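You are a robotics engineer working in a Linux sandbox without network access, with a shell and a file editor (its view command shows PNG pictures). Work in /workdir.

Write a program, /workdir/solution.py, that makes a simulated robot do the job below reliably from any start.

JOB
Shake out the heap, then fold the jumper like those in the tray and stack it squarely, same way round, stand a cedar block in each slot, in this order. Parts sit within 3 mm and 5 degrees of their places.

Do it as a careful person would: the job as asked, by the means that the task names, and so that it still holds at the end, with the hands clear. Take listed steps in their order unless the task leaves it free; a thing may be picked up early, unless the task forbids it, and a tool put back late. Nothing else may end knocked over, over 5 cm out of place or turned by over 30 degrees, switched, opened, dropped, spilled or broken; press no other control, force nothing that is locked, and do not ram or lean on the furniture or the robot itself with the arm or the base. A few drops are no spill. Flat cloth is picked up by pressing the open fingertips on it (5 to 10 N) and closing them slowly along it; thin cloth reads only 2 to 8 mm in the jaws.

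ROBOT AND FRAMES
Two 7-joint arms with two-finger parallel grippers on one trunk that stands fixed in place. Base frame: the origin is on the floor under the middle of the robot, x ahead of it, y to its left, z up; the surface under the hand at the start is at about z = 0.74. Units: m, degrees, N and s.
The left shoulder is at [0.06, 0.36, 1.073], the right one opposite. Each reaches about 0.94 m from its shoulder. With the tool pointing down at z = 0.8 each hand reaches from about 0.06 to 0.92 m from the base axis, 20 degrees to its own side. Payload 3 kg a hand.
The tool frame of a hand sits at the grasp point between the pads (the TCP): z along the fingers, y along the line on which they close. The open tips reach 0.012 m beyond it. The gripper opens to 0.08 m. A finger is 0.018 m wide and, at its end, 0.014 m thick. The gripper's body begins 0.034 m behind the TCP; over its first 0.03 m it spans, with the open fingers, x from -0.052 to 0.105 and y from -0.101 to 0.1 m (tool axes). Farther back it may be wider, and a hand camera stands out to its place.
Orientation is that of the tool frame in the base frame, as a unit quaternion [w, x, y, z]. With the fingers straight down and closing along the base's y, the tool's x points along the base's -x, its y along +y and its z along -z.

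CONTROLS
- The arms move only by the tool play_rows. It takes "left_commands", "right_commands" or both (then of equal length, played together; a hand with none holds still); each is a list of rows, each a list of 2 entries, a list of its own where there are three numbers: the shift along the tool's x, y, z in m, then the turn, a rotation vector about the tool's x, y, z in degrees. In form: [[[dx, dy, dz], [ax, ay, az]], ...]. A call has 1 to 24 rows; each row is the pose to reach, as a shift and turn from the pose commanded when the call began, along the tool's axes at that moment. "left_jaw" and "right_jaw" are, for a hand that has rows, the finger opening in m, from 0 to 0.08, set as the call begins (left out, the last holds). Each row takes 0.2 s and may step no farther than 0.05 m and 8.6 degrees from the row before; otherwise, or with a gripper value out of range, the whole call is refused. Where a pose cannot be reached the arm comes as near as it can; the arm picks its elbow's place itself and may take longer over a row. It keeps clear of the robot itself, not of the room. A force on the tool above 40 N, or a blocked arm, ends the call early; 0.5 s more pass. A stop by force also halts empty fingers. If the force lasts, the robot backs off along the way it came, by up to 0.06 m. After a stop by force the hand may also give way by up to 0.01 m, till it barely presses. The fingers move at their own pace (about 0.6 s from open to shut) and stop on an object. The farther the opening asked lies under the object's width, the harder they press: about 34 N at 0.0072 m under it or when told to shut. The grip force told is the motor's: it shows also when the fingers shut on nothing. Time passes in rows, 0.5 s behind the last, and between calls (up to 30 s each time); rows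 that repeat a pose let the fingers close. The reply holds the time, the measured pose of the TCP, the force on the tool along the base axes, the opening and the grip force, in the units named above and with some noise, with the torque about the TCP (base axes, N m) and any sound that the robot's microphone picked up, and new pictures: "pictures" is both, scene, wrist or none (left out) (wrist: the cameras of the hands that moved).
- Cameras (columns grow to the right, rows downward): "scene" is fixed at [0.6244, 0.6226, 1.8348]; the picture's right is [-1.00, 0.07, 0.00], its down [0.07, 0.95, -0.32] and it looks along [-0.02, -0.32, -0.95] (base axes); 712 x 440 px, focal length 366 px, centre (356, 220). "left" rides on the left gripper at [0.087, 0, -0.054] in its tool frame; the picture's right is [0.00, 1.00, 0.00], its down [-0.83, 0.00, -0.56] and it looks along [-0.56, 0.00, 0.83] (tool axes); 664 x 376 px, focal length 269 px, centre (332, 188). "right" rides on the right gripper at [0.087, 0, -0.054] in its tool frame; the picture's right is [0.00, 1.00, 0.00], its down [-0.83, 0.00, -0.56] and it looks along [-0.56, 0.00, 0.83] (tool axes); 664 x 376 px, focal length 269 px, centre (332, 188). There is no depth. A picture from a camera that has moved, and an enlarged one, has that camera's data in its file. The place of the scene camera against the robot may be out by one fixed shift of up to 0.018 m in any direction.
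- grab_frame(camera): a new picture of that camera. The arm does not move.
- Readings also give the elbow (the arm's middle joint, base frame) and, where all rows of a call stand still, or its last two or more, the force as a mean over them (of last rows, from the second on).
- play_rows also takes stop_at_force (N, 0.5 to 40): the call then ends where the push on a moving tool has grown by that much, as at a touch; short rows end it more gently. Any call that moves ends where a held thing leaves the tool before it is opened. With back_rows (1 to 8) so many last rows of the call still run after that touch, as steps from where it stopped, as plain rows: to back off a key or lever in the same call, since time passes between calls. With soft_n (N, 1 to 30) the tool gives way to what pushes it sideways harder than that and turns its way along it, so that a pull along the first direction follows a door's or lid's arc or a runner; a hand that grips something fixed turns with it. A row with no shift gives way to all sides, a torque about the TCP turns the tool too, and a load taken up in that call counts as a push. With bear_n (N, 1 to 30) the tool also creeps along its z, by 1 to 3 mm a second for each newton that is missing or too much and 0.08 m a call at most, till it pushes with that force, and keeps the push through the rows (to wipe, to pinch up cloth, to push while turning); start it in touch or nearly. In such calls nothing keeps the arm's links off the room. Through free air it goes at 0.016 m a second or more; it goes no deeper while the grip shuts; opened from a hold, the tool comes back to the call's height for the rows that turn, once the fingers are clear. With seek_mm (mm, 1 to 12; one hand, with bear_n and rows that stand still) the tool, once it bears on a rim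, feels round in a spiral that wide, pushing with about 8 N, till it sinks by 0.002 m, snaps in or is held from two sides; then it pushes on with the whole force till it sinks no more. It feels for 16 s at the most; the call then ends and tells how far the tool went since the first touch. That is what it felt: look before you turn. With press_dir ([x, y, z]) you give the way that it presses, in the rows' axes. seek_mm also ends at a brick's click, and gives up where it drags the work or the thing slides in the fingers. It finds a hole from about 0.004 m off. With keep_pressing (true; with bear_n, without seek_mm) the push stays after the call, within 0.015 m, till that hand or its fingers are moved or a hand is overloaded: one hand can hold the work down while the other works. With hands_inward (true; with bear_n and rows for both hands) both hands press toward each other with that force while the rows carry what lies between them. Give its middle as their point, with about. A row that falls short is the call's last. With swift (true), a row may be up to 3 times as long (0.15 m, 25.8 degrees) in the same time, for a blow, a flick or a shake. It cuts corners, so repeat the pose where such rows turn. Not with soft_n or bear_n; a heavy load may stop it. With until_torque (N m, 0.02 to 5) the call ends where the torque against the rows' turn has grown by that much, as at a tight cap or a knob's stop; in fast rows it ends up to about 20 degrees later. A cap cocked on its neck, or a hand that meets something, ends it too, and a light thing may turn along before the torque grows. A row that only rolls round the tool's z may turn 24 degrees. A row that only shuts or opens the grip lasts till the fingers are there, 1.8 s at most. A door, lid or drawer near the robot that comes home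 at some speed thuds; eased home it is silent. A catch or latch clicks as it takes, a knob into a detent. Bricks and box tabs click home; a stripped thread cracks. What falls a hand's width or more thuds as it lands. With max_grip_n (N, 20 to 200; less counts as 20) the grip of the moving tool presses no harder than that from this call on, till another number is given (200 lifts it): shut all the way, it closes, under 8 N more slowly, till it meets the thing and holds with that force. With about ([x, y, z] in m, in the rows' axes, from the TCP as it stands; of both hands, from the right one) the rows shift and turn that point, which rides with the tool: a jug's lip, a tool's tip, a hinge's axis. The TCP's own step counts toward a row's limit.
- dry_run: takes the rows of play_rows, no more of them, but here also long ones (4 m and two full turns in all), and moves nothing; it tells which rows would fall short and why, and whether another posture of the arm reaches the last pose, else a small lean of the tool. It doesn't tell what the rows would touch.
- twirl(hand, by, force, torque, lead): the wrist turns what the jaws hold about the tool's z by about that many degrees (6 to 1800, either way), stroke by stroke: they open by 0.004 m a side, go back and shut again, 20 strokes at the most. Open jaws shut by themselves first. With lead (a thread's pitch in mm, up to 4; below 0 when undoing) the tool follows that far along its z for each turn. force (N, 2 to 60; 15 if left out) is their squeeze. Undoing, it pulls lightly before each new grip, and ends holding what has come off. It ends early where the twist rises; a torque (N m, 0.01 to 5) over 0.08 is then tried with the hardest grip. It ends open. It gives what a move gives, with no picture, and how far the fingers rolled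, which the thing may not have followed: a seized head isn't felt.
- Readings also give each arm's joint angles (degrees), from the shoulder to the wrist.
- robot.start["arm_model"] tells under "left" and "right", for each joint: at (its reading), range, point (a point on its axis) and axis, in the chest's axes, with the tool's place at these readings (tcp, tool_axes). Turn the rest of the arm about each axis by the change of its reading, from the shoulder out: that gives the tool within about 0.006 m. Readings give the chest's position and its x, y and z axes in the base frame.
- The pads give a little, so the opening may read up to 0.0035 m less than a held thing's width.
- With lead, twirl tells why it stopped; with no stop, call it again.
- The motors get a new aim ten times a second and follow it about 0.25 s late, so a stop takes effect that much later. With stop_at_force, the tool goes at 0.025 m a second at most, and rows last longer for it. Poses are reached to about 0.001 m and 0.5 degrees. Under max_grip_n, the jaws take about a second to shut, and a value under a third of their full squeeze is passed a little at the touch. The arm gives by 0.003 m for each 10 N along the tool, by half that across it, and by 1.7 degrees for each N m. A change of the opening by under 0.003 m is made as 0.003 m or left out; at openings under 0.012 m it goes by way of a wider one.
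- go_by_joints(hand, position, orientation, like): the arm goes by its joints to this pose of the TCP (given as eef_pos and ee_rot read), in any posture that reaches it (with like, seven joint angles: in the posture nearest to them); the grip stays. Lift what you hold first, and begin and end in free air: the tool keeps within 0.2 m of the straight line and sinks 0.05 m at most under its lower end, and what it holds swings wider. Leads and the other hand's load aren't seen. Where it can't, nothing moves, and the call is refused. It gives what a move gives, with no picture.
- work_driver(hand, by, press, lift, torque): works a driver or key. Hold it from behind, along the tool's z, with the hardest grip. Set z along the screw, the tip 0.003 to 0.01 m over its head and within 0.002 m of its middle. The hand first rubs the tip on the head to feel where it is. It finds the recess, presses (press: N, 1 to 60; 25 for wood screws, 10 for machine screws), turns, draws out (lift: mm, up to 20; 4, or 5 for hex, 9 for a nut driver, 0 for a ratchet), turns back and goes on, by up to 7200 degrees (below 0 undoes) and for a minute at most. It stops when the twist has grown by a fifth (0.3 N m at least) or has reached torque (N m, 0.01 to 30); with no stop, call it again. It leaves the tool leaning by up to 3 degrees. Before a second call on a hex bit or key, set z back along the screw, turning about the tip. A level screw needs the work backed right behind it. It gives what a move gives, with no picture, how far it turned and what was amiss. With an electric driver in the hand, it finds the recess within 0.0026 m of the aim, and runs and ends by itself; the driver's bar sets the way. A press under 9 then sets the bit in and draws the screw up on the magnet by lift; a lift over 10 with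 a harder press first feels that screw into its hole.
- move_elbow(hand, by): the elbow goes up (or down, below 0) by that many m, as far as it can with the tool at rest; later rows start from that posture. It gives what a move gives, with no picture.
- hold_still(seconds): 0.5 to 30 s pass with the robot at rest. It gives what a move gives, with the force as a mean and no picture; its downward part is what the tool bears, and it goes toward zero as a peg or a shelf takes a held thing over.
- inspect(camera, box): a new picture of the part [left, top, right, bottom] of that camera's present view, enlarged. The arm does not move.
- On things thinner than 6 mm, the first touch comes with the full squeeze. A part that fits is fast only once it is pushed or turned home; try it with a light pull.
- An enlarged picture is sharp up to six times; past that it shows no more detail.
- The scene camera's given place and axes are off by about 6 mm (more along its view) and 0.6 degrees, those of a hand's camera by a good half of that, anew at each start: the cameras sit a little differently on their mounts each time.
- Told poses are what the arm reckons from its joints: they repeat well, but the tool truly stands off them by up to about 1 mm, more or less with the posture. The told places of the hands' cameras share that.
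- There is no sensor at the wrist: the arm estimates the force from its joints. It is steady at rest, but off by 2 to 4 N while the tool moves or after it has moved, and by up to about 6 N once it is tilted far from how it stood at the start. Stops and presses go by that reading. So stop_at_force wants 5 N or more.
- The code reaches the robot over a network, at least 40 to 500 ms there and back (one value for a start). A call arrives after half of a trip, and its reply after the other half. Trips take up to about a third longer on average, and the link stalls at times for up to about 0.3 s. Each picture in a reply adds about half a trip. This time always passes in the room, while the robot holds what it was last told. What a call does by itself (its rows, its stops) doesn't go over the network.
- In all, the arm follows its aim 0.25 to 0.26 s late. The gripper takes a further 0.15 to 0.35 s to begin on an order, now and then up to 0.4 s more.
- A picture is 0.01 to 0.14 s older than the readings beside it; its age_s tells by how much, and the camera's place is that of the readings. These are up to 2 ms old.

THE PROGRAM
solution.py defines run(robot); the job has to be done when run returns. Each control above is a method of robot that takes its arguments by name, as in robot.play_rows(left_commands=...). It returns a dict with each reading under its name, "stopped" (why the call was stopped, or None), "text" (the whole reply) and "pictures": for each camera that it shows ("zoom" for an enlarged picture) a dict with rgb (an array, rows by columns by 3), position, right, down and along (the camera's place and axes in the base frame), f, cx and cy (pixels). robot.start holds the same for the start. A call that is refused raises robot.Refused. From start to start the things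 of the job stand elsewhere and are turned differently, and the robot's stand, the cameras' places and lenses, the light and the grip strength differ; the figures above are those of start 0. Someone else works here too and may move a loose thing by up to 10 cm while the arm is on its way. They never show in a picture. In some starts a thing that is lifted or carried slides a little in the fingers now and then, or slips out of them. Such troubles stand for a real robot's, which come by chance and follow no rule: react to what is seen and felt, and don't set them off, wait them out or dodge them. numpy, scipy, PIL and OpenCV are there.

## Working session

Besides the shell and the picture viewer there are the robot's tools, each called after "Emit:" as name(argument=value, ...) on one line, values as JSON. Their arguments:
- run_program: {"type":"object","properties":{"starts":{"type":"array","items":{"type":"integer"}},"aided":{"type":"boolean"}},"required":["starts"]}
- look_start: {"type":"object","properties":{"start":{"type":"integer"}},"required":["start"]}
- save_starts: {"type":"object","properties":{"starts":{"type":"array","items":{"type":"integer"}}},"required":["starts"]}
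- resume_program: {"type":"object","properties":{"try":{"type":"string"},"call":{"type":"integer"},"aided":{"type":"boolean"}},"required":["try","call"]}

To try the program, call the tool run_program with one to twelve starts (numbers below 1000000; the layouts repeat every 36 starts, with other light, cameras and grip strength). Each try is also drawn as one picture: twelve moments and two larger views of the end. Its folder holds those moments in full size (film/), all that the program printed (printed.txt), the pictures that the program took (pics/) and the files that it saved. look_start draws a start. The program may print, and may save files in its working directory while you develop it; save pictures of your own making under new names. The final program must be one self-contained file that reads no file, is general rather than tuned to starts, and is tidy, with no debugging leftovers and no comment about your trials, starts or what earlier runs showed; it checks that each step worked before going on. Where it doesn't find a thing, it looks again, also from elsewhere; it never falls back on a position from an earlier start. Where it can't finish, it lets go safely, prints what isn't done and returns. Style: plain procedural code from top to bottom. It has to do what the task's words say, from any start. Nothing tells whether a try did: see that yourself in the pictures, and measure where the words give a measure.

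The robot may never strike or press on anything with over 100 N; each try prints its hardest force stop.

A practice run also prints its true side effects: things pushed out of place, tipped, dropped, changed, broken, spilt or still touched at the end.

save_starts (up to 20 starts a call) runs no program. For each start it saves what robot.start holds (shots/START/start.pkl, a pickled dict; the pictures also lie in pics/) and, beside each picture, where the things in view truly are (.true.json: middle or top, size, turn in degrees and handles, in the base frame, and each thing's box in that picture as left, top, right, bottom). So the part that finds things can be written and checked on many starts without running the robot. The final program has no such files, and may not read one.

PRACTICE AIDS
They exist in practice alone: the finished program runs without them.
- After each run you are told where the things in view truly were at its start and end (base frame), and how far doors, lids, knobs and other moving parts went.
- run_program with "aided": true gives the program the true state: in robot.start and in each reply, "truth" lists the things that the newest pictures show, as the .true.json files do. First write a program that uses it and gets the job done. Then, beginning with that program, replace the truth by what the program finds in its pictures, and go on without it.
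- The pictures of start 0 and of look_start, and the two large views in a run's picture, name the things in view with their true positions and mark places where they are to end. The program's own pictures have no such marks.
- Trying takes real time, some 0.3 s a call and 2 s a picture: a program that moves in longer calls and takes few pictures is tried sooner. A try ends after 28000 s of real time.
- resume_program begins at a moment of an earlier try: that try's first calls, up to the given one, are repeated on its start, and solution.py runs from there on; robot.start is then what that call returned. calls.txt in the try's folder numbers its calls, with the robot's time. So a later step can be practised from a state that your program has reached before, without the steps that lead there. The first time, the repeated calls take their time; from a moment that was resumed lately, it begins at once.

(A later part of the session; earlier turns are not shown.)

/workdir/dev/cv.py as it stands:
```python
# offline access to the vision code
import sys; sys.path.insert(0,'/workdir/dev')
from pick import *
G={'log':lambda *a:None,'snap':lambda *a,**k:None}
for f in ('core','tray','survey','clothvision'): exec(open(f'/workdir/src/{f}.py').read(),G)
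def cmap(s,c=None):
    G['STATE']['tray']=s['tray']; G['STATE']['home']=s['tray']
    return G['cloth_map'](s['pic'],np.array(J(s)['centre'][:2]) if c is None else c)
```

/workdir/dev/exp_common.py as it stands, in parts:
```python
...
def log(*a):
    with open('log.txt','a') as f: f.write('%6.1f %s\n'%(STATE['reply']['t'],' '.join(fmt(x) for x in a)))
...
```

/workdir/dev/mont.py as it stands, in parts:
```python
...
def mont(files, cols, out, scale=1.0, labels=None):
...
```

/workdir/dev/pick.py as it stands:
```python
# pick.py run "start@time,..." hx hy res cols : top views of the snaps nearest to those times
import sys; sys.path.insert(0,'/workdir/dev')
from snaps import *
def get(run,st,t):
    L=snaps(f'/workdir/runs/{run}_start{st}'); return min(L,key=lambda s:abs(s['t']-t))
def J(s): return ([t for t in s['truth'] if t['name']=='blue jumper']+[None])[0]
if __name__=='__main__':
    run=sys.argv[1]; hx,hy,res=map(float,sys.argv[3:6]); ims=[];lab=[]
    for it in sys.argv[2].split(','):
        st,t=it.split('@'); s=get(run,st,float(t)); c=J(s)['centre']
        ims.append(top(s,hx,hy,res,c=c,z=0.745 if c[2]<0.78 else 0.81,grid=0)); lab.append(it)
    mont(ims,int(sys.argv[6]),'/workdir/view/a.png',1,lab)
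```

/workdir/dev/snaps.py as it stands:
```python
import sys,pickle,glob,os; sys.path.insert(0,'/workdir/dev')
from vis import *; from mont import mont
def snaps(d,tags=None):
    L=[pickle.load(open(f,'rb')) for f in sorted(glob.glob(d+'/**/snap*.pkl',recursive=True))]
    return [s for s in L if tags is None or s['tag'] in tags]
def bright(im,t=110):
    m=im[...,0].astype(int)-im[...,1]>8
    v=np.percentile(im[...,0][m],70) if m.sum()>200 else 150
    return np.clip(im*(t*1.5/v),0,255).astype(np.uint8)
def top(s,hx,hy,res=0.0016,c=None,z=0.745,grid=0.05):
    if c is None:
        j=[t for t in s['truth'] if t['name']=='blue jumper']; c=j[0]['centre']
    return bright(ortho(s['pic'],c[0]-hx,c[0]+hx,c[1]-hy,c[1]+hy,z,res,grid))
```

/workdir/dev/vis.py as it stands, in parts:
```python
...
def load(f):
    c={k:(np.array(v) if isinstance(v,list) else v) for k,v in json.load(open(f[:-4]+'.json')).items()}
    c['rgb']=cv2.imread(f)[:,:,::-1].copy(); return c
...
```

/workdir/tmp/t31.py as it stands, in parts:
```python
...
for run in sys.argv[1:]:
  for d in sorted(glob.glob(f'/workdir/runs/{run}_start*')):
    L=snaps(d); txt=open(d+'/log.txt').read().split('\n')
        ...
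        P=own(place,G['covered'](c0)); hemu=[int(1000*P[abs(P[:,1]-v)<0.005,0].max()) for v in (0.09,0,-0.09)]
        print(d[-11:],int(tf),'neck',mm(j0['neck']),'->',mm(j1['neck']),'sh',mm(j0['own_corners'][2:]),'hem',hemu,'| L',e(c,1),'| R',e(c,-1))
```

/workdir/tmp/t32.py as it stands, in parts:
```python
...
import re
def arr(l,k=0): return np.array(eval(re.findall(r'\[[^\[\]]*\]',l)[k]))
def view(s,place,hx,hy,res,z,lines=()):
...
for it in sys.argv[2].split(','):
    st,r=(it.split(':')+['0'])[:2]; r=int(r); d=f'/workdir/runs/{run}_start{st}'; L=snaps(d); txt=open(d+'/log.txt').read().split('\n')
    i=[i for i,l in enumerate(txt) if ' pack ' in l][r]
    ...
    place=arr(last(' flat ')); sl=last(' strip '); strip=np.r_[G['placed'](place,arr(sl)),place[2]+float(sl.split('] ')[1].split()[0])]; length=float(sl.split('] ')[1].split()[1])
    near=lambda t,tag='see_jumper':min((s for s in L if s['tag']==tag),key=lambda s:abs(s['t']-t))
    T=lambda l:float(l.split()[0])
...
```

```bash
cd /workdir && cat > tmp/t33.py <<'E'
# hem turn: start, depth, end, body length
import sys; sys.path.insert(0,'/workdir/dev')
from cv import *
import re
own=G['own']
def arr(l,k=0): return np.array(eval(re.findall(r'\[[^\[\]]*\]',l)[k]))
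for run in sys.argv[1:]:
  for d in sorted(glob.glob(f'/workdir/runs/{run}_start*')):
    L=snaps(d); txt=open(d+'/log.txt').read().split('\n')
    for i,l in enumerate(txt):
        if ' flat ' not in l or 'trouble' in l: continue
        tf=float(l.split()[0]); place=arr(l)
        hl=[x for x in txt[:i] if ' hem [' in x][-1]; hem=arr(hl); th=float(hl.split()[0])
        fl=[x for x in txt[:i] if re.match(r' *[\d.]+ fold ',x)]
        depth=float(fl[-1].split()[2]) if fl else float(hl.split('] ')[2].split()[0])
        high=any(' swing ' in x for x in txt[txt.index(hl):i])
        s0=min((s for s in L if s['tag']=='see_jumper'),key=lambda s:abs(s['t']-tf)); sh=min((s for s in L if s['tag']=='see_jumper'),key=lambda s:abs(s['t']-th))
        P=own(hem,G['covered'](cmap(s0))); v0=own(hem,place)[1]*0.3
        far=[int(1000*(P[abs(P[:,1]-v-v0)<0.005,0].max()-2*depth)) for v in (0.09,0,-0.09)]
        n0,n1=own(hem,J(sh)['neck']),own(hem,J(s0)['neck'])
        print(d[-11:],int(tf),'HIGH' if high else 'arc ','hem',hem.round(3),'depth',int(1000*depth),'far-2d',far,'neck',np.rint(1000*n0),np.rint(1000*n1),'len',int(far[1]+1000*(2*depth-n1[0])),'sh',np.rint(1000*own(hem,np.array(J(s0)['own_corners'][2:]))).tolist())
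E
python3 tmp/t33.py 017 016 015 2>&1 | sort -k3,3 -s
```

```text
017_start39 525 HIGH hem [ 0.349  0.166 -2.386] depth 210 far-2d [35, 28, 26] neck [73. 10.] [120.   2.] len 328 sh [[173.0, 162.0], [189.0, -154.0]]
017_start39 684 HIGH hem [0.35  0.158 0.924] depth 215 far-2d [35, 37, 36] neck [76. -3.] [109.  -6.] len 358 sh [[166.0, -163.0], [157.0, 156.0]]
017_start43 187 HIGH hem [  0.389   0.217 -10.762] depth 211 far-2d [22, 14, 9] neck [205. -55.] [110.  17.] len 327 sh [[143.0, -145.0], [197.0, 152.0]]
017_start48 284 HIGH hem [0.325 0.141 2.366] depth 219 far-2d [9, 11, 15] neck [108.  -4.] [110.  -1.] len 339 sh [[162.0, -160.0], [161.0, 160.0]]
017_start54 205 HIGH hem [ 0.341  0.012 -3.231] depth 213 far-2d [25, 27, 26] neck [227. -50.] [89. -6.] len 363 sh [[144.0, -161.0], [211.0, 99.0]]
017_start54 744 HIGH hem [ 0.315 -0.033  1.375] depth 204 far-2d [29, 31, 30] neck [66.  1.] [ 96. -13.] len 344 sh [[161.0, -168.0], [159.0, 146.0]]
017_start55 274 HIGH hem [ 0.41   0.216 -8.13 ] depth 209 far-2d [20, 12, 16] neck [73. 20.] [104.  28.] len 327 sh [[190.0, 171.0], [142.0, -137.0]]
017_start55 871 HIGH hem [0.308 0.146 3.691] depth 212 far-2d [20, 24, 27] neck [73. -5.] [117.  -4.] len 332 sh [[149.0, 152.0], [219.0, -139.0]]
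017_start56 192 HIGH hem [ 0.36   0.092 -0.939] depth 203 far-2d [25, 26, 30] neck [188. -41.] [81.  6.] len 351 sh [[123.0, -156.0], [154.0, 152.0]]
017_start56 623 HIGH hem [ 0.366  0.114 -2.911] depth 200 far-2d [19, 26, 30] neck [74. -3.] [ 70. -12.] len 357 sh [[121.0, -173.0], [115.0, 151.0]]
017_start59 609 HIGH hem [ 0.356  0.213 -2.748] depth 215 far-2d [36, 39, 37] neck [79. -3.] [106. -25.] len 364 sh [[174.0, -176.0], [147.0, 138.0]]
017_start61 632 HIGH hem [0.315 0.153 2.328] depth 214 far-2d [27, 27, 26] neck [83. -7.] [ 97. -18.] len 359 sh [[149.0, -175.0], [144.0, 144.0]]
017_start67 534 HIGH hem [ 0.363  0.172 -3.205] depth 211 far-2d [20, 25, 30] neck [76.  6.] [103. -18.] len 344 sh [[175.0, -170.0], [139.0, 149.0]]
/016_start0 298 HIGH hem [0.284 0.358 0.   ] depth 227 far-2d [24, 36, 40] neck [129. -13.] [134. -38.] len 357 sh [[206.0, -187.0], [176.0, 128.0]]
016_start17 189 HIGH hem [ 0.337  0.191 -2.328] depth 211 far-2d [23, 28, 30] neck [ 74. -15.] [97. -4.] len 354 sh [[148.0, -165.0], [147.0, 157.0]]
/016_start2 182 HIGH hem [ 0.347  0.113 -1.397] depth 204 far-2d [29, 27, 25] neck [184. -48.] [ 89. -11.] len 346 sh [[121.0, -163.0], [193.0, 109.0]]
016_start20 320 HIGH hem [0.325 0.078 3.284] depth 204 far-2d [36, 37, 38] neck [87. -7.] [102. -20.] len 342 sh [[152.0, -168.0], [130.0, 134.0]]
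016_start21 219 HIGH hem [ 0.355 -0.089 -1.397] depth 199 far-2d [24, 29, 29] neck [145. -34.] [ 76. -18.] len 351 sh [[119.0, -167.0], [174.0, 102.0]]
016_start22 193 HIGH hem [ 0.363  0.18  -2.347] depth 213 far-2d [31, 35, 36] neck [ 79. -13.] [102. -18.] len 360 sh [[157.0, -169.0], [142.0, 143.0]]
016_start25 362 HIGH hem [0.341 0.137 0.466] depth 213 far-2d [16, 12, 3] neck [ 91. -12.] [116.  -3.] len 322 sh [[162.0, -164.0], [170.0, 134.0]]
016_start31 424 HIGH hem [ 0.343  0.143 -3.231] depth 211 far-2d [40, 41, 36] neck [65.  1.] [122.  -2.] len 341 sh [[170.0, 160.0], [199.0, -153.0]]
016_start34 205 HIGH hem [ 0.34   0.31  -5.371] depth 212 far-2d [33, 44, 47] neck [91. -6.] [111. -21.] len 358 sh [[172.0, -177.0], [159.0, 140.0]]
017_start39 105 arc  hem [0.364 0.147 0.   ] depth 212 far-2d [6, 12, 20] neck [ 69. -10.] [ 94. -29.] len 342 sh [[156.0, -172.0], [127.0, 130.0]]
017_start40 107 arc  hem [0.38  0.117 0.924] depth 215 far-2d [10, 13, 12] neck [ 97. -13.] [ 93. -20.] len 350 sh [[142.0, -169.0], [126.0, 136.0]]
017_start42 112 arc  hem [ 0.323  0.095 -3.311] depth 214 far-2d [27, 34, 35] neck [82. -4.] [ 96. -14.] len 367 sh [[152.0, -165.0], [136.0, 143.0]]
017_start59 115 arc  hem [ 0.388  0.175 -1.893] depth 214 far-2d [19, 28, 43] neck [86. -4.] [111. -33.] len 346 sh [[174.0, -157.0], [144.0, 128.0]]
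017_start61 118 arc  hem [ 0.343  0.188 -4.289] depth 212 far-2d [25, 26, 22] neck [84. -9.] [ 87. -11.] len 363 sh [[140.0, -161.0], [133.0, 145.0]]
017_start67 102 arc  hem [ 0.351  0.127 -2.309] depth 204 far-2d [27, 25, 24] neck [71. -7.] [73. -6.] len 360 sh [[127.0, -164.0], [120.0, 147.0]]
017_start69 110 arc  hem [0.366 0.167 0.932] depth 217 far-2d [10, 15, 13] neck [93. -8.] [106. -21.] len 343 sh [[173.0, -167.0], [142.0, 138.0]]
016_start26 108 arc  hem [ 0.352  0.176 -0.917] depth 215 far-2d [31, 35, 34] neck [80. -3.] [ 97. -17.] len 367 sh [[159.0, -169.0], [136.0, 143.0]]
/015_start0 207 arc  hem [0.305 0.364 0.47 ] depth 205 far-2d [28, 38, 41] neck [69. -3.] [ 95. -33.] len 354 sh [[200.0, -145.0], [139.0, 123.0]]
/015_start1 105 arc  hem [0.364 0.12  0.   ] depth 212 far-2d [32, 34, 32] neck [92. -9.] [ 96. -11.] len 362 sh [[152.0, -164.0], [137.0, 143.0]]
015_start13 114 arc  hem [0.384 0.163 0.   ] depth 215 far-2d [25, 31, 35] neck [ 89. -10.] [102. -21.] len 360 sh [[160.0, -168.0], [139.0, 135.0]]
015_start15 112 arc  hem [ 0.332  0.197 -2.816] depth 219 far-2d [22, 28, 33] neck [79. -4.] [102. -21.] len 364 sh [[168.0, -170.0], [143.0, 137.0]]
015_start15 493 arc  hem [0.371 0.156 1.397] depth 208 far-2d [27, 31, 33] neck [73. -8.] [ 91. -22.] len 356 sh [[154.0, -162.0], [136.0, 139.0]]
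015_start17 113 arc  hem [0.358 0.163 0.932] depth 204 far-2d [29, 32, 32] neck [205. -57.] [ 80. -18.] len 360 sh [[135.0, -158.0], [147.0, 132.0]]
/015_start2 103 arc  hem [ 0.34   0.124 -4.611] depth 207 far-2d [27, 31, 29] neck [212. -52.] [ 84. -16.] len 362 sh [[132.0, -158.0], [150.0, 119.0]]
/015_start2 510 arc  hem [ 0.426  0.139 -2.793] depth 204 far-2d [33, 39, 38] neck [66.  7.] [96. -9.] len 351 sh [[158.0, -157.0], [151.0, 143.0]]
015_start22 117 arc  hem [ 0.367  0.181 -1.397] depth 209 far-2d [25, 29, 30] neck [200. -45.] [ 92. -24.] len 356 sh [[150.0, -166.0], [141.0, 131.0]]
015_start28 104 arc  hem [0.349 0.023 0.458] depth 212 far-2d [35, 35, 36] neck [75. -5.] [ 94. -14.] len 366 sh [[145.0, -163.0], [134.0, 140.0]]
015_start30 177 arc  hem [ 0.334 -0.043  0.932] depth 207 far-2d [21, 20, 17] neck [69. -3.] [99. -7.] len 336 sh [[145.0, -142.0], [142.0, 135.0]]
015_start34 113 arc  hem [ 0.336  0.319 -6.183] depth 212 far-2d [23, 31, 34] neck [ 92. -15.] [ 98. -28.] len 358 sh [[159.0, -173.0], [136.0, 132.0]]
015_start34 526 arc  hem [ 0.3    0.309 -6.546] depth 213 far-2d [27, 29, 29] neck [ 86. -11.] [103.   8.] len 352 sh [[164.0, 152.0], [143.0, -146.0]]
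/015_start9 111 arc  hem [ 0.342  0.199 -5.664] depth 207 far-2d [8, 13, 15] neck [83. -2.] [82. -8.] len 345 sh [[129.0, -163.0], [124.0, 151.0]]
```

```bash
cd /workdir && sed -n '126,142p;364,376p' runs/017_start54/trace.txt | sed 's/{[^}]*}//; s/F\[[^]]*\]//g' | cut -c1-290; echo; grep -h "set_jaws<pinch<take_shoulders" runs/01[567]_start*/trace.txt | sed 's/{[^}]*}//; s/F\[[^]]*\]//g; s/set_jaws<pinch<take_shoulders//' | cut -c1-220 | sort -k8,8 | head -50
```

```text
126  302.7 move<travel<park n3  | r [0.746, 0.012, 0.91, -48, 1, 0]  w0.0254 q[35, 54, -11, 59, 10, 66, 73]  
127  306.1 attempt<travel<park n0  | r [0.4, -0.522, 1.1, 0, 0, 0]  w0.0254 q[-25, -32, 0, 145, 0, 67, -25]  
128  309.9 move<look<see_jumper n14  | l [0.622, -0.035, 1.087, 0, -14, 0]  w0.0798 q[15, 38, 28, 64, -8, 93, 40]  
129  311.4 move<look<see_jumper n3  | l [0.619, -0.005, 1.124, 0, -16, 0]  w0.0798 q[13, 35, 28, 62, -6, 98, 38]  
130  315.5 attempt<travel<come_over n0  | l [0.472, 0.112, 0.914, -91, 5, -15]  w0.0798 q[24, 1, 7, 148, 29, 21, -86]  
131  318.6 attempt<travel<come_over n0  | r [0.444, -0.121, 0.914, 89, 6, 15]  w0.0254 q[43, -3, -11, 153, 28, 18, -82]  
132  321.2 move<pinch<take_shoulders n4  | l [0.472, 0.062, 0.767, -92, 6, -15]  w0.0448 q[12, 31, 21, 141, 4, -2, -67] | r [0.446, -0.071, 0.766, 89, 7, 15]  w0.0454 q[38, 28, 7, 137, 76, 3, -121]  
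133  322.8 pinch<take_shoulders<insist n4  | l [0.473, 0.061, 0.761, -92, 6, -15]  w0.0448 q[12, 32, 20, 140, 4, -3, -67] | r [0.448, -0.069, 0.758, 88, 6, 15]  w0.0453 q[37, 29, 8, 135, 78, 3, -122]  
134  324.4 pinch<take_shoulders<insist n4  | l [0.473, 0.06, 0.758, -92, 6, -15]  w0.0450 q[13, 32, 20, 140, 4, -4, -67] | r [0.448, -0.069, 0.758, 89, 6, 15]  w0.0453 q[37, 29, 7, 135, 77, 3, -122]  
135  325.9 pinch<take_shoulders<insist n4  | l [0.473, 0.06, 0.758, -91, 6, -15]  w0.0450 q[13, 32, 20, 140, 4, -3, -67] | r [0.448, -0.069, 0.758, 88, 6, 15]  w0.0454 q[37, 29, 7, 135, 77, 3, -122]  
136  328.5 set_jaws<pinch<take_shoulders n3  | l [0.472, 0.06, 0.758, -92, 6, -15]  w0.0038 q[14, 32, 20, 140, 4, -4, -66] | r [0.45, -0.068, 0.757, 89, 7, 15]  w0.0030 q[37, 30, 8, 135, 78, 2, -123]  
137  329.6 move<attempt<lay_over n13  | l [0.472, 0.061, 0.761, -92, 6, -15]  w0.0037 q[14, 32, 19, 140, 4, -3, -66] | r [0.453, -0.07, 0.76, 88, 6, 15]  w0.0030 q[38, 29, 6, 135, 74, 3, -119] STOP stopped in row 2 (right hand): the arm was blocked (forearm on the other arm); the commanded
138  331.1 set_jaws<let_go<lay_over n1  | l [0.471, 0.06, 0.761, -92, 6, -15]  w0.0397 q[14, 32, 20, 140, 4, -3, -66] | r [0.454, -0.07, 0.76, 88, 6, 15]  w0.0400 q[38, 29, 6, 135, 74, 3, -119]  
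139  333.3 move<let_go<lay_over n7  | l [0.471, 0.121, 0.87, -92, 6, -15]  w0.0397 q[-14, 10, 44, 150, 17, 12, -80] | r [0.452, -0.129, 0.871, 88, 6, 15]  w0.0400 q[45, 5, -11, 151, 44, 14, -96]  
140  334.4 move<travel<park n1  | l [0.471, 0.12, 0.91, -92, 6, -15]  w0.0397 q[-18, 1, 49, 149, 27, 20, -86]  
141  337.1 attempt<travel<park n0  | l [0.4, 0.478, 1.1, 0, 0, 0]  w0.0397 q[-19, -35, 0, 148, 0, 67, -19]  
142  338.0 move<travel<slide_tray n1  | r [0.453, -0.129, 0.91, 88, 7, 15]  w0.0400 q[45, -2, -13, 153, 28, 18, -83]  
364  873.4 move<look<see_jumper n3  | l [0.597, -0.033, 1.122, 0, -18, 0]  w0.0795 q[15, 36, 29, 62, -5, 100, 41]  
365  877.1 attempt<travel<come_over n0  | l [0.417, 0.072, 0.914, -87, 7, -15]  w0.0795 q[44, -2, -4, 154, 26, 15, -70]  
366  880.6 attempt<travel<come_over n0  | r [0.426, -0.161, 0.914, 93, 5, 16]  w0.0254 q[66, -11, -40, 160, 15, 18, -82]  
367  883.6 move<pinch<take_shoulders n4  | l [0.417, 0.023, 0.766, -87, 7, -14]  w0.0446 q[29, 29, 19, 142, 41, -6, -83] | r [0.426, -0.113, 0.768, 93, 5, 15]  w0.0454 q[69, 27, -27, 142, 92, 19, -137]  
368  885.2 pinch<take_shoulders<insist n4  | l [0.418, 0.02, 0.758, -87, 7, -14]  w0.0446 q[29, 31, 19, 140, 40, -7, -83] | r [0.427, -0.11, 0.758, 93, 5, 15]  w0.0454 q[69, 29, -26, 140, 95, 19, -139]  
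369  886.7 pinch<take_shoulders<insist n4  | l [0.418, 0.02, 0.757, -87, 7, -14]  w0.0446 q[29, 31, 19, 140, 40, -6, -83] | r [0.427, -0.11, 0.758, 93, 5, 15]  w0.0454 q[69, 29, -26, 140, 94, 19, -138]  
370  889.1 set_jaws<pinch<take_shoulders n3  | l [0.419, 0.02, 0.756, -86, 7, -14]  w0.0000 q[30, 31, 18, 140, 40, -7, -83] | r [0.428, -0.109, 0.756, 94, 5, 15]  w0.0022 q[68, 29, -26, 140, 95, 19, -140]  
371  891.6 set_jaws<let_go<pinch n1  | l [0.419, 0.02, 0.758, -86, 7, -14]  w0.0453 q[30, 31, 18, 140, 40, -6, -82] | r [0.428, -0.109, 0.758, 93, 5, 15]  w0.0446 q[68, 29, -26, 140, 94, 19, -139]  
372  892.8 move<let_go<pinch n7  | l [0.418, 0.017, 0.767, -87, 7, -14]  w0.0454 q[31, 29, 17, 141, 40, -5, -82] | r [0.427, -0.109, 0.767, 94, 5, 15]  w0.0450 q[68, 27, -26, 141, 92, 18, -137] STOP stopped in row 3 (left hand): the arm was blocked (arm near the other arm); the commanded p
373  894.2 set_jaws<let_go<attempt n1  | l [0.419, 0.018, 0.766, -87, 7, -14]  w0.0506 q[31, 29, 17, 141, 40, -5, -82]  
374  895.5 move<let_go<attempt n3  | l [0.419, 0.019, 0.816, -86, 7, -14]  w0.0506 q[39, 19, 9, 144, 38, 2, -76]  
375  896.7 move<travel<park n3  | l [0.419, 0.019, 0.858, -87, 7, -14]  w0.0506 q[45, 12, 2, 146, 30, 8, -70]  SHORT ['left hand out of reach, approached as far as the arm can: row 2 (row 2: the arm would meet the other arm; short by 0.021 m and 0.0 degrees)']
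376  897.7 move<travel<park n2  | l [0.419, 0.019, 0.859, -87, 7, -14]  w0.0506 q[45, 12, 2, 146, 30, 8, -69]  SHORT ['left hand out of reach, approached as far as the arm can: row 1 (row 1: the arm would meet the other arm; short by 0.025 m and 0.0 degrees)']

 90  229.6  n3  | l [0.555, 0.242, 0.755, -93, 5, -15]  w0.0000 q[-6, 32, 19, 135, 32, 8, -115] | r [0.561, 0.116, 0.757, 87, 7, 15]  w0.0060 q[34, 48, 10, 102, -1, 15, -47]  
101  256.9  n3  | l [0.553, 0.243, 0.755, -94, 5, -15]  w0.0000 q[-6, 32, 20, 136, 31, 8, -115] | r [0.561, 0.115, 0.757, 86, 7, 14]  w0.0040 q[34, 48, 9, 102, -1, 15, -45]  
112  283.6  n3  | l [0.554, 0.243, 0.755, -95, 5, -15]  w0.0000 q[-7, 32, 20, 136, 29, 8, -115] | r [0.561, 0.114, 0.757, 85, 8, 14]  w0.0040 q[34, 48, 9, 103, -2, 14, -43]  
146  342.4  n3  | l [0.455, 0.449, 0.755, -96, 5, -15]  w0.0000 q[-11, 22, 1, 146, 60, 18, -164] | r [0.498, 0.317, 0.758, 85, 8, 15]  w0.0046 q[54, 66, 4, 66, -3, 32, -27]  
158  373.2  n3  | l [0.465, 0.449, 0.755, -97, 4, -15]  w0.0000 q[-16, 23, 4, 145, 54, 18, -161] | r [0.495, 0.316, 0.757, 83, 8, 14]  w0.0071 q[56, 66, 2, 67, -1, 31, -26]  
169  402.8  n3  | l [0.449, 0.45, 0.755, -97, 4, -16]  w0.0000 q[-10, 22, -1, 147, 58, 19, -165] | r [0.493, 0.317, 0.757, 83, 8, 14]  w0.0065 q[56, 66, 3, 66, -2, 32, -24]  
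 89  224.8  n3  | l [0.504, 0.205, 0.756, -86, 7, -14]  w0.0027 q[17, 28, 8, 138, 73, 7, -134] | r [0.507, 0.077, 0.756, 94, 5, 16]  w0.0022 q[29, 42, 14, 117, 0, 8, -55]  
 90  232.3  n3  | l [0.466, 0.349, 0.756, -91, 6, -15]  w0.0036 q[22, 24, -16, 146, 80, 21, -161] | r [0.448, 0.223, 0.757, 89, 7, 15]  w0.0070 q[51, 49, 5, 101, -3, 14, -32]  
 92  229.1  n3  | l [0.523, 0.215, 0.756, -90, 6, -14]  w0.0020 q[5, 29, 16, 138, 52, 5, -124] | r [0.515, 0.088, 0.756, 90, 6, 15]  w0.0023 q[31, 43, 12, 115, -2, 9, -49]  
 93  208.4  n3  | l [0.48, 0.165, 0.756, -87, 7, -15]  w0.0019 q[29, 28, 3, 138, 82, 8, -137] | r [0.479, 0.038, 0.758, 93, 5, 15]  w0.0025 q[28, 37, 14, 127, 4, 3, -59]  
122  310.3  n3  | l [0.556, 0.242, 0.756, -96, 5, -16]  w0.0000 q[-7, 32, 20, 135, 30, 8, -116] | r [0.563, 0.115, 0.758, 84, 8, 14]  w0.0058 q[34, 48, 9, 102, -3, 14, -42] STOP stopped in row 1 (left hand): the force on
123  311.6  n3  | l [0.556, 0.242, 0.756, -96, 5, -15]  w0.0000 q[-7, 32, 20, 135, 30, 8, -116] | r [0.563, 0.115, 0.757, 84, 8, 14]  w0.0058 q[34, 48, 9, 102, -3, 14, -42]  
124  316.0  n3  | l [0.477, 0.346, 0.756, -92, 6, -15]  w0.0031 q[14, 24, -8, 144, 76, 18, -159] | r [0.461, 0.219, 0.756, 88, 7, 15]  w0.0025 q[50, 50, 6, 99, -3, 16, -32]  
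125  304.0  n3  | l [0.445, 0.241, 0.756, -90, 6, -15]  w0.0020 q[55, 26, -30, 146, 96, 23, -155] | r [0.453, 0.113, 0.757, 89, 7, 15]  w0.0040 q[39, 40, 10, 120, -4, 4, -40]  
131  297.0  n3  | l [0.473, 0.035, 0.756, -96, 4, -16]  w0.0058 q[15, 34, 20, 137, 2, -1, -68] | r [0.459, -0.091, 0.756, 83, 8, 14]  w0.0029 q[36, 30, 6, 135, 81, 2, -123]  
135  316.9  n3  | l [0.462, 0.45, 0.756, -95, 5, -16]  w0.0000 q[-14, 23, 3, 146, 57, 18, -161] | r [0.499, 0.32, 0.758, 85, 8, 15]  w0.0082 q[54, 67, 4, 64, -3, 32, -28]  
139  304.1  n3  | l [0.531, 0.263, 0.756, -102, 3, -16]  w0.0031 q[-2, 29, 14, 138, 42, 12, -133] | r [0.5, 0.141, 0.758, 78, 9, 14]  w0.0046 q[44, 45, 5, 109, -4, 10, -28]  
197  432.2  n3  | l [0.447, 0.149, 0.756, -88, 7, -15]  w0.0025 q[64, 29, -27, 140, 97, 19, -141] | r [0.438, 0.022, 0.756, 92, 6, 15]  w0.0027 q[32, 34, 14, 135, 17, -2, -67]  
370  889.1  n3  | l [0.419, 0.02, 0.756, -86, 7, -14]  w0.0000 q[30, 31, 18, 140, 40, -7, -83] | r [0.428, -0.109, 0.756, 94, 5, 15]  w0.0022 q[68, 29, -26, 140, 95, 19, -140]  
 84  234.2  n3  | l [0.456, 0.237, 0.757, -92, 6, -15]  w0.0030 q[51, 26, -27, 144, 92, 22, -154] | r [0.446, 0.11, 0.756, 88, 6, 15]  w0.0023 q[40, 40, 9, 121, -4, 4, -37]  
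 85  192.9  n3  | l [0.441, 0.164, 0.757, -89, 6, -15]  w0.0033 q[64, 28, -29, 142, 98, 20, -144] | r [0.438, 0.035, 0.757, 91, 6, 15]  w0.0033 q[33, 34, 13, 133, 12, -2, -59]  
 87  189.8  n3  | l [0.437, 0.133, 0.757, -90, 6, -15]  w0.0021 q[64, 29, -25, 140, 96, 18, -141] | r [0.437, 0.004, 0.757, 90, 6, 15]  w0.0021 q[31, 33, 15, 136, 28, -3, -75]  
 91  205.2  n3  | l [0.452, 0.18, 0.757, -95, 5, -15]  w0.0028 q[58, 28, -26, 142, 92, 21, -149] | r [0.426, 0.055, 0.756, 85, 8, 15]  w0.0022 q[40, 35, 8, 133, 4, -3, -43]  
 92  214.7  n3  | l [0.464, 0.074, 0.757, -86, 6, -14]  w0.0031 q[14, 31, 20, 142, 15, -4, -71] | r [0.468, -0.059, 0.759, 93, 6, 15]  w0.0045 q[21, 31, 19, 138, 40, -1, -97] STOP stopped in row 1 (right hand): the arm w
 93  213.4  n3  | l [0.468, 0.212, 0.757, -88, 7, -15]  w0.0031 q[53, 28, -26, 142, 93, 21, -147] | r [0.472, 0.085, 0.759, 93, 6, 16]  w0.0034 q[34, 39, 12, 122, -1, 5, -50]  
 93  216.0  n3  | l [0.464, 0.074, 0.757, -86, 6, -14]  w0.0031 q[15, 31, 20, 142, 15, -4, -71] | r [0.468, -0.059, 0.759, 93, 6, 15]  w0.0039 q[21, 31, 19, 138, 40, -1, -97]  
 93  227.9  n3  | l [0.456, 0.239, 0.757, -88, 7, -15]  w0.0034 q[54, 27, -29, 144, 95, 23, -152] | r [0.439, 0.11, 0.757, 92, 6, 15]  w0.0020 q[39, 39, 10, 122, -4, 4, -42]  
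 94  204.1  n3  | l [0.473, 0.156, 0.757, -84, 8, -15]  w0.0032 q[44, 28, -10, 137, 89, 12, -137] | r [0.486, 0.029, 0.758, 96, 5, 16]  w0.0028 q[25, 37, 16, 127, 5, 4, -64]  
 94  221.7  n3  | l [0.447, 0.243, 0.757, -94, 5, -16]  w0.0023 q[55, 27, -32, 146, 93, 25, -156] | r [0.428, 0.117, 0.757, 86, 7, 15]  w0.0020 q[44, 39, 7, 123, -2, 3, -35]  
123  265.4  n3  | l [0.504, 0.21, 0.757, -90, 6, -15]  w0.0068 q[16, 27, 8, 138, 69, 8, -136] | r [0.503, 0.084, 0.756, 91, 6, 16]  w0.0026 q[31, 42, 13, 117, -1, 7, -50]  
125  281.8  n3  | l [0.444, 0.139, 0.757, -89, 7, -15]  w0.0034 q[64, 29, -26, 140, 96, 19, -140] | r [0.456, 0.012, 0.756, 91, 6, 15]  w0.0036 q[29, 34, 14, 134, 14, -2, -65]  
155  403.9  n3  | l [0.451, 0.206, 0.757, -87, 7, -15]  w0.0036 q[60, 28, -30, 143, 98, 22, -148] | r [0.459, 0.081, 0.757, 93, 6, 16]  w0.0075 q[34, 38, 12, 124, 0, 3, -50]  
171  376.8  n3  | l [0.533, 0.26, 0.757, -92, 5, -15]  w0.0034 q[-2, 29, 16, 138, 48, 9, -128] | r [0.524, 0.135, 0.756, 88, 7, 15]  w0.0027 q[37, 47, 10, 106, -3, 13, -43]  
184  418.8  n3  | l [0.435, 0.393, 0.757, -86, 8, -14]  w0.0027 q[27, 23, -26, 149, 88, 24, -168] | r [0.447, 0.266, 0.757, 95, 5, 16]  w0.0040 q[53, 54, 6, 91, 0, 20, -39]  
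209  477.2  n3  | l [0.466, 0.179, 0.757, -85, 8, -14]  w0.0023 q[53, 28, -21, 140, 94, 17, -141] | r [0.479, 0.049, 0.762, 95, 5, 15]  w0.0036 q[27, 37, 15, 126, 0, 4, -57]  
272  742.3  n3  | l [0.431, 0.208, 0.757, -88, 7, -15]  w0.0020 q[67, 28, -36, 146, 102, 24, -151] | r [0.431, 0.082, 0.757, 92, 6, 16]  w0.0047 q[37, 37, 12, 128, 0, 1, -47]  
281  642.1  n3  | l [0.467, 0.203, 0.757, -88, 7, -15]  w0.0026 q[54, 28, -26, 141, 93, 21, -146] | r [0.481, 0.076, 0.756, 92, 6, 16]  w0.0026 q[32, 40, 13, 122, -2, 5, -50]  
291  727.5  n3  | l [0.481, 0.242, 0.757, -88, 7, -14]  w0.0027 q[39, 26, -17, 141, 87, 18, -148] | r [0.485, 0.116, 0.757, 92, 6, 15]  w0.0031 q[35, 43, 12, 115, -4, 8, -46]  
317  718.0  n3  | l [0.444, 0.146, 0.757, -89, 6, -15]  w0.0021 q[64, 29, -27, 140, 97, 20, -141] | r [0.454, 0.018, 0.757, 91, 6, 15]  w0.0042 q[30, 34, 14, 133, 13, -2, -63]  
351  782.3  n3  | l [0.47, 0.203, 0.757, -87, 7, -15]  w0.0036 q[53, 28, -25, 141, 93, 20, -145] | r [0.488, 0.077, 0.756, 93, 5, 16]  w0.0043 q[31, 40, 14, 120, -1, 6, -52]  
 82  203.8  n3  | l [0.455, 0.236, 0.758, -88, 7, -15]  w0.0029 q[57, 28, -32, 144, 96, 24, -152] | r [0.445, 0.109, 0.757, 92, 6, 15]  w0.0000 q[40, 39, 9, 122, -1, 4, -44]  
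 91  203.4  n3  | l [0.476, 0.171, 0.758, -82, 8, -14]  w0.0040 q[48, 28, -16, 138, 92, 14, -136] | r [0.493, 0.044, 0.756, 98, 4, 16]  w0.0036 q[25, 39, 16, 124, 0, 6, -61]  
 99  244.4  n3  | l [0.478, 0.218, 0.758, -90, 6, -15]  w0.0020 q[42, 26, -16, 141, 86, 17, -146] | r [0.485, 0.089, 0.759, 90, 6, 15]  w0.0024 q[34, 40, 12, 120, -3, 6, -46]  
127  296.4  n3  | l [0.475, 0.214, 0.758, -88, 6, -15]  w0.0020 q[47, 27, -21, 141, 89, 19, -146] | r [0.486, 0.085, 0.757, 91, 6, 15]  w0.0031 q[33, 40, 12, 120, -2, 6, -48]  
136  328.5  n3  | l [0.472, 0.06, 0.758, -92, 6, -15]  w0.0038 q[14, 32, 20, 140, 4, -4, -66] | r [0.45, -0.068, 0.757, 89, 7, 15]  w0.0030 q[37, 30, 8, 135, 78, 2, -123]  
145  305.8  n3  | l [0.454, 0.134, 0.758, -82, 8, -14]  w0.0039 q[63, 30, -24, 138, 96, 16, -133] | r [0.454, 0.004, 0.757, 98, 4, 16]  w0.0034 q[27, 34, 17, 134, 21, 1, -80]  
170  375.6  n3  | l [0.533, 0.261, 0.758, -92, 5, -16]  w0.0034 q[-2, 28, 16, 138, 48, 9, -128] | r [0.523, 0.134, 0.757, 88, 7, 15]  w0.0027 q[37, 47, 10, 106, -3, 13, -43] STOP stopped in row 1 (right hand): the held t
135  356.5  n3  | l [0.455, -0.063, 0.759, -84, 8, -14]  w0.0043 q[37, 36, 8, 128, -3, 0, -38] | r [0.45, -0.19, 0.757, 96, 5, 16]  w0.0038 q[58, 28, -28, 143, 92, 23, -151]  
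```

```bash
cd /workdir && cat > tmp/t34.py <<'E'
import pickle,numpy as np
from scipy.spatial.transform import Rotation as R
M=pickle.load(open('/workdir/shots/0/start.pkl','rb'))['arm_model']
def joints(h,q):
    m=M[h]; P=[np.array(p,float) for p in m['point']]+[np.array(m['tcp'])]; A=[np.array(a,float) for a in m['axis']]
    for k in range(6,-1,-1):
        r=R.from_rotvec(np.array(m['axis'][k])*(q[k]-m['at'][k]),degrees=True); p=np.array(m['point'][k])
        for j in range(k+1,8): P[j]=p+r.apply(P[j]-p)
        for j in range(k+1,7): A[j]=r.apply(A[j])
    return np.array(P)+[0,0,1.073],np.array(A)
if __name__=='__main__':
  np.set_printoptions(precision=3,suppress=True,linewidth=200)
  for h in M: print(h,M[h]['range'],np.array(M[h]['point']),np.array(M[h]['axis']),M[h]['at'])
  for name,l,r in (('54a blocked',[14,32,20,140,4,-4,-66],[37,30,8,135,78,2,-123]),('54b blocked',[30,31,18,140,40,-7,-83],[68,29,-26,140,95,19,-140]),('28 blocked',[14,31,20,142,15,-4,-71],[21,31,19,138,40,-1,-97]),
     ('42 ok',[64,29,-25,140,96,18,-141],[31,33,15,136,28,-3,-75]),('40 ok',[29,28,3,138,82,8,-137],[28,37,14,127,4,3,-59]),('59 ok',[5,29,16,138,52,5,-124],[31,43,12,115,-2,9,-49]),('21 ok',[37,36,8,128,-3,0,-38],[58,28,-28,143,92,23,-151])):
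    print(name)
    for h,q in (('left',l),('right',r)):
        P,A=joints(h,q); print('  ',h,'elbow',P[3],'wrist',P[5],'j7',P[6],'tcp',P[7],'ax6',A[5])
E
python3 tmp/t34.py; grep -h "arm was blocked\|other arm" runs/01[3456]_start*/trace.txt | sed 's/{[^}]*}//; s/F\[[^]]*\]//g' | cut -c1-330
```

```text
left [[-164.0, 164.0], [-99.0, 99.0], [-164.0, 164.0], [6.0, 174.0], [-164.0, 164.0], [-33.0, 179.0], [-209.0, 119.0]] [[ 0.06   0.36   0.   ]
 [ 0.06   0.36   0.   ]
 [-0.017  0.357  0.307]
 [ 0.063  0.36   0.327]
 [ 0.442  0.377  0.225]
 [ 0.442  0.377  0.225]
 [ 0.53   0.381  0.118]] [[ 0.     0.    -1.   ]
 [-0.045  0.999  0.   ]
 [ 0.242  0.011 -0.97 ]
 [-0.044  0.999  0.   ]
 [-0.889 -0.04   0.456]
 [-0.044  0.999  0.   ]
 [ 0.001 -0.     1.   ]] [-2.57, -14.04, 0.03, 131.19, 0.0, 62.87, -2.54]
right [[-164.0, 164.0], [-99.0, 99.0], [-164.0, 164.0], [6.0, 174.0], [-164.0, 164.0], [-33.0, 179.0], [-209.0, 119.0]] [[ 0.06  -0.36   0.   ]
 [ 0.06  -0.36   0.   ]
 [ 0.076 -0.353  0.316]
 [ 0.149 -0.315  0.311]
 [ 0.468 -0.149  0.151]
 [ 0.468 -0.149  0.151]
 [ 0.546 -0.109  0.044]] [[ 0.     0.     1.   ]
 [-0.385  0.923  0.   ]
 [ 0.052  0.022  0.998]
 [-0.46   0.888  0.005]
 [ 0.716  0.375 -0.589]
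 [-0.464  0.886 -0.   ]
 [-0.002 -0.001 -1.   ]] [22.61, 3.23, 4.81, 122.85, -0.35, 54.07, 27.59]
54a blocked
   left elbow [0.279 0.276 1.3  ] wrist [0.369 0.144 0.941] j7 [0.46  0.08  0.858] tcp [0.471 0.053 0.762] ax6 [ 0.448  0.873 -0.192]
   right elbow [ 0.236 -0.213  1.306] wrist [ 0.349 -0.07   0.958] j7 [ 0.434 -0.093  0.851] tcp [ 0.445 -0.068  0.755] ax6 [0.548 0.791 0.271]
54b blocked
   left elbow [0.246 0.223 1.303] wrist [0.31  0.076 0.945] j7 [0.411 0.045 0.855] tcp [0.424 0.021 0.759] ax6 [ 0.084  0.968 -0.235]
   right elbow [ 0.175 -0.171  1.313] wrist [ 0.349 -0.105  0.967] j7 [ 0.42  -0.139  0.853] tcp [ 0.429 -0.113  0.757] ax6 [0.711 0.658 0.246]
28 blocked
   left elbow [0.276 0.277 1.304] wrist [0.36  0.15  0.942] j7 [0.456 0.103 0.853] tcp [0.466 0.078 0.757] ax6 [ 0.272  0.939 -0.208]
   right elbow [ 0.265 -0.253  1.304] wrist [ 0.358 -0.106  0.951] j7 [ 0.455 -0.085  0.855] tcp [ 0.464 -0.059  0.759] ax6 [0.053 0.963 0.265]
42 ok
   left elbow [0.187 0.179 1.313] wrist [0.361 0.12  0.966] j7 [0.43  0.16  0.852] tcp [0.441 0.135 0.756] ax6 [-0.758  0.604 -0.246]
   right elbow [ 0.254 -0.219  1.295] wrist [ 0.335 -0.072  0.94 ] j7 [ 0.43  -0.024  0.851] tcp [0.441 0.001 0.755] ax6 [-0.262  0.94   0.22 ]
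40 ok
   left elbow [0.251 0.249 1.313] wrist [0.394 0.151 0.961] j7 [0.463 0.189 0.847] tcp [0.473 0.164 0.751] ax6 [-0.748  0.617 -0.243]
   right elbow [ 0.275 -0.223  1.277] wrist [ 0.391 -0.064  0.937] j7 [0.472 0.011 0.854] tcp [0.482 0.037 0.758] ax6 [-0.571  0.804  0.165]
59 ok
   left elbow [0.28  0.318 1.311] wrist [0.427 0.217 0.961] j7 [0.513 0.238 0.855] tcp [0.525 0.213 0.759] ax6 [-0.532  0.803 -0.271]
   right elbow [ 0.286 -0.204  1.249] wrist [ 0.429 -0.025  0.93 ] j7 [0.505 0.057 0.848] tcp [0.515 0.082 0.751] ax6 [-0.66   0.741  0.128]
21 ok
   left elbow [0.254 0.199 1.281] wrist [0.37  0.05  0.936] j7 [ 0.446 -0.036  0.859] tcp [ 0.46  -0.061  0.763] ax6 [ 0.722  0.688 -0.067]
   right elbow [ 0.206 -0.2    1.318] wrist [ 0.383 -0.18   0.968] j7 [ 0.441 -0.222  0.849] tcp [ 0.448 -0.196  0.753] ax6 [0.816 0.54  0.208]
113  266.7 move<travel<park n3  | r [0.477, 0.08, 0.916, 91, 0, 15]  w0.0446 q[21, 20, 24, 123, 6, 29, -52]  SHORT ['right hand out of reach, approached as far as the arm can: row 3 (row 3: the arm would meet the other arm; short by 0.005 m and 0.0 degrees)']
 92  192.0 move<travel<park n3  | r [0.459, 0.084, 0.908, 93, -1, 15]  w0.0445 q[23, 19, 24, 125, 8, 28, -55]  SHORT ['right hand out of reach, approached as far as the arm can: row 3 (row 3: the arm would meet the other arm; short by 0.012 m and 0.0 degrees)']
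 93  192.8 move<travel<park n1  | r [0.459, 0.084, 0.908, 93, -1, 15]  w0.0445 q[23, 19, 24, 125, 8, 28, -55]  SHORT ['right hand out of reach, approached as far as the arm can: row 1 (row 1: the arm would meet the other arm; short by 0.012 m and 0.0 degrees)']
 94  193.7 move<travel<park n1  | r [0.459, 0.084, 0.908, 93, -1, 15]  w0.0445 q[23, 19, 24, 125, 8, 28, -55]  SHORT ['right hand out of reach, approached as far as the arm can: row 1 (row 1: the arm would meet the other arm; short by 0.012 m and 0.0 degrees)']
 95  194.5 move<travel<park n1  | r [0.459, 0.084, 0.908, 93, -1, 15]  w0.0445 q[23, 19, 24, 125, 8, 28, -55]  SHORT ['right hand out of reach, approached as far as the arm can: row 1 (row 1: the arm would meet the other arm; short by 0.012 m and 0.0 degrees)']
 87  196.9 move<travel<park n3  | r [0.437, 0.032, 0.911, 86, 1, 15]  w0.0452 q[29, 10, 17, 136, 18, 23, -57]  SHORT ['right hand out of reach, approached as far as the arm can: row 3 (row 3: the arm would meet the other arm; short by 0.008 m and 0.0 degrees)']
 88  197.7 move<travel<park n1  | r [0.437, 0.032, 0.912, 86, 1, 15]  w0.0452 q[29, 10, 17, 136, 18, 24, -57]  SHORT ['right hand out of reach, approached as far as the arm can: row 1 (row 1: the arm would meet the other arm; short by 0.009 m and 0.0 degrees)']
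 89  198.4 move<travel<park n1  | r [0.437, 0.032, 0.911, 86, 1, 15]  w0.0452 q[29, 10, 17, 136, 18, 24, -57]  SHORT ['right hand out of reach, approached as far as the arm can: row 1 (row 1: the arm would meet the other arm; short by 0.009 m and 0.0 degrees)']
 90  199.2 move<travel<park n1  | r [0.437, 0.032, 0.911, 86, 1, 15]  w0.0452 q[29, 10, 17, 136, 18, 24, -57]  SHORT ['right hand out of reach, approached as far as the arm can: row 1 (row 1: the arm would meet the other arm; short by 0.009 m and 0.0 degrees)']
151  398.4 move<travel<park n3  | r [0.44, 0.049, 0.91, 98, -2, 15]  w0.0451 q[24, 13, 22, 132, 15, 28, -66]  SHORT ['right hand out of reach, approached as far as the arm can: row 3 (row 3: the arm would meet the other arm; short by 0.01 m and 0.0 degrees)']
152  399.3 move<travel<park n1  | r [0.44, 0.05, 0.91, 98, -2, 15]  w0.0451 q[24, 14, 22, 132, 15, 28, -66]  SHORT ['right hand out of reach, approached as far as the arm can: row 1 (row 1: the arm would meet the other arm; short by 0.01 m and 0.0 degrees)']
153  400.4 move<travel<park n1  | r [0.44, 0.05, 0.91, 98, -2, 15]  w0.0451 q[24, 14, 22, 132, 15, 28, -66]  SHORT ['right hand out of reach, approached as far as the arm can: row 1 (row 1: the arm would meet the other arm; short by 0.01 m and 0.0 degrees)']
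154  401.3 move<travel<park n1  | r [0.44, 0.05, 0.91, 98, -2, 15]  w0.0451 q[24, 14, 22, 132, 15, 28, -66]  SHORT ['right hand out of reach, approached as far as the arm can: row 1 (row 1: the arm would meet the other arm; short by 0.01 m and 0.0 degrees)']
 88  202.1 move<travel<park n3  | r [0.434, 0.1, 0.898, 89, 0, 15]  w0.0455 q[27, 19, 22, 127, 6, 24, -47]  SHORT ['right hand out of reach, approached as far as the arm can: row 3 (row 3: the arm would meet the other arm; short by 0.022 m and 0.0 degrees)']
 89  202.9 move<travel<park n1  | r [0.434, 0.1, 0.898, 89, 0, 15]  w0.0455 q[27, 19, 22, 127, 6, 24, -47]  SHORT ['right hand out of reach, approached as far as the arm can: row 1 (row 1: the arm would meet the other arm; short by 0.022 m and 0.0 degrees)']
 90  203.7 move<travel<park n1  | r [0.434, 0.1, 0.898, 89, 0, 15]  w0.0455 q[27, 19, 22, 127, 6, 24, -47]  SHORT ['right hand out of reach, approached as far as the arm can: row 1 (row 1: the arm would meet the other arm; short by 0.022 m and 0.0 degrees)']
 91  204.6 move<travel<park n1  | r [0.434, 0.1, 0.898, 89, 0, 15]  w0.0455 q[27, 19, 22, 127, 6, 24, -47]  SHORT ['right hand out of reach, approached as far as the arm can: row 1 (row 1: the arm would meet the other arm; short by 0.022 m and 0.0 degrees)']
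118  277.0 move<single<insist n17  | l [0.464, -0.059, 0.939, -90, 0, 0]  w0.0069 q[-20, 42, 73, 116, -48, 60, -13]  SHORT ['left hand out of reach, approached as far as the arm can: row 7 (row 7: the arm would meet the other arm; short by 0.003 m and 0.0 degrees)']
119  277.8 move<single<insist n10  | l [0.464, -0.059, 0.94, -90, 0, 0]  w0.0069 q[-20, 42, 73, 116, -48, 60, -13]  SHORT ['left hand out of reach, approached as far as the arm can: row 1 (row 1: the arm would meet the other arm; short by 0.019 m and 0.0 degrees)']
120  278.6 move<single<insist n10  | l [0.464, -0.059, 0.94, -90, 0, 0]  w0.0069 q[-20, 42, 73, 116, -48, 60, -13]  SHORT ['left hand out of reach, approached as far as the arm can: row 1 (row 1: the arm would meet the other arm; short by 0.019 m and 0.0 degrees)']
121  279.4 move<single<insist n10  | l [0.464, -0.059, 0.94, -90, 0, 0]  w0.0069 q[-20, 42, 73, 116, -48, 60, -13]  SHORT ['left hand out of reach, approached as far as the arm can: row 1 (row 1: the arm would meet the other arm; short by 0.019 m and 0.0 degrees)']
 98  238.6 move<single<insist n22  | l [0.526, -0.235, 1.032, -90, 0, 0]  w0.0098 q[18, 64, 73, 57, -59, 91, -17]  SHORT ['left hand out of reach, approached as far as the arm can: row 18 (row 18: the arm would meet the other arm; short by 0.029 m and 0.0 degrees)']
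 99  239.4 move<single<insist n5  | l [0.526, -0.235, 1.032, -89, 0, 0]  w0.0098 q[18, 64, 73, 57, -59, 91, -17]  SHORT ['left hand out of reach, approached as far as the arm can: row 1 (row 1: the arm would meet the other arm; short by 0.029 m and 1.0 degrees)']
100  240.3 move<single<insist n5  | l [0.526, -0.235, 1.032, -89, 0, 0]  w0.0098 q[18, 64, 73, 57, -59, 91, -17]  SHORT ['left hand out of reach, approached as far as the arm can: row 1 (row 1: the arm would meet the other arm; short by 0.029 m and 1.0 degrees)']
101  241.1 move<single<insist n5  | l [0.526, -0.235, 1.032, -89, 0, 0]  w0.0098 q[18, 64, 73, 57, -59, 91, -17]  SHORT ['left hand out of reach, approached as far as the arm can: row 1 (row 1: the arm would meet the other arm; short by 0.029 m and 1.0 degrees)']
 92  214.7 set_jaws<pinch<take_shoulders n3  | l [0.464, 0.074, 0.757, -86, 6, -14]  w0.0031 q[14, 31, 20, 142, 15, -4, -71] | r [0.468, -0.059, 0.759, 93, 6, 15]  w0.0045 q[21, 31, 19, 138, 40, -1, -97] STOP stopped in row 1 (right hand): the arm was blocked (forearm on the other arm); the commanded pose is now the m 
```

```bash
cd /workdir && cat > tmp/t35.py <<'E'
# the stages of opening out: run start@flat_time,...
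import sys; sys.path.insert(0,'/workdir/dev')
from pick import *
ims=[];lab=[]
for it in sys.argv[2].split(','):
    st,t=it.split('@'); L=[s for s in snaps(f'/workdir/runs/{sys.argv[1]}_start{st}') if s['t']<float(t)+1 and s['tag']=='see_jumper'][-4:]
    c=np.array(J(L[-1])['centre'])-[0.07,0,0]
    for s in L: ims.append(top(s,0.3,0.39,0.0017,c=c,z=0.745,grid=0)); lab.append(f"{st} {s['t']:.0f}")
mont(ims,4,'/workdir/view/a.png',1,lab)
E
python3 tmp/t35.py 017 55@275,55@872,43@187,54@205,39@525
```

```text
(no output)
```

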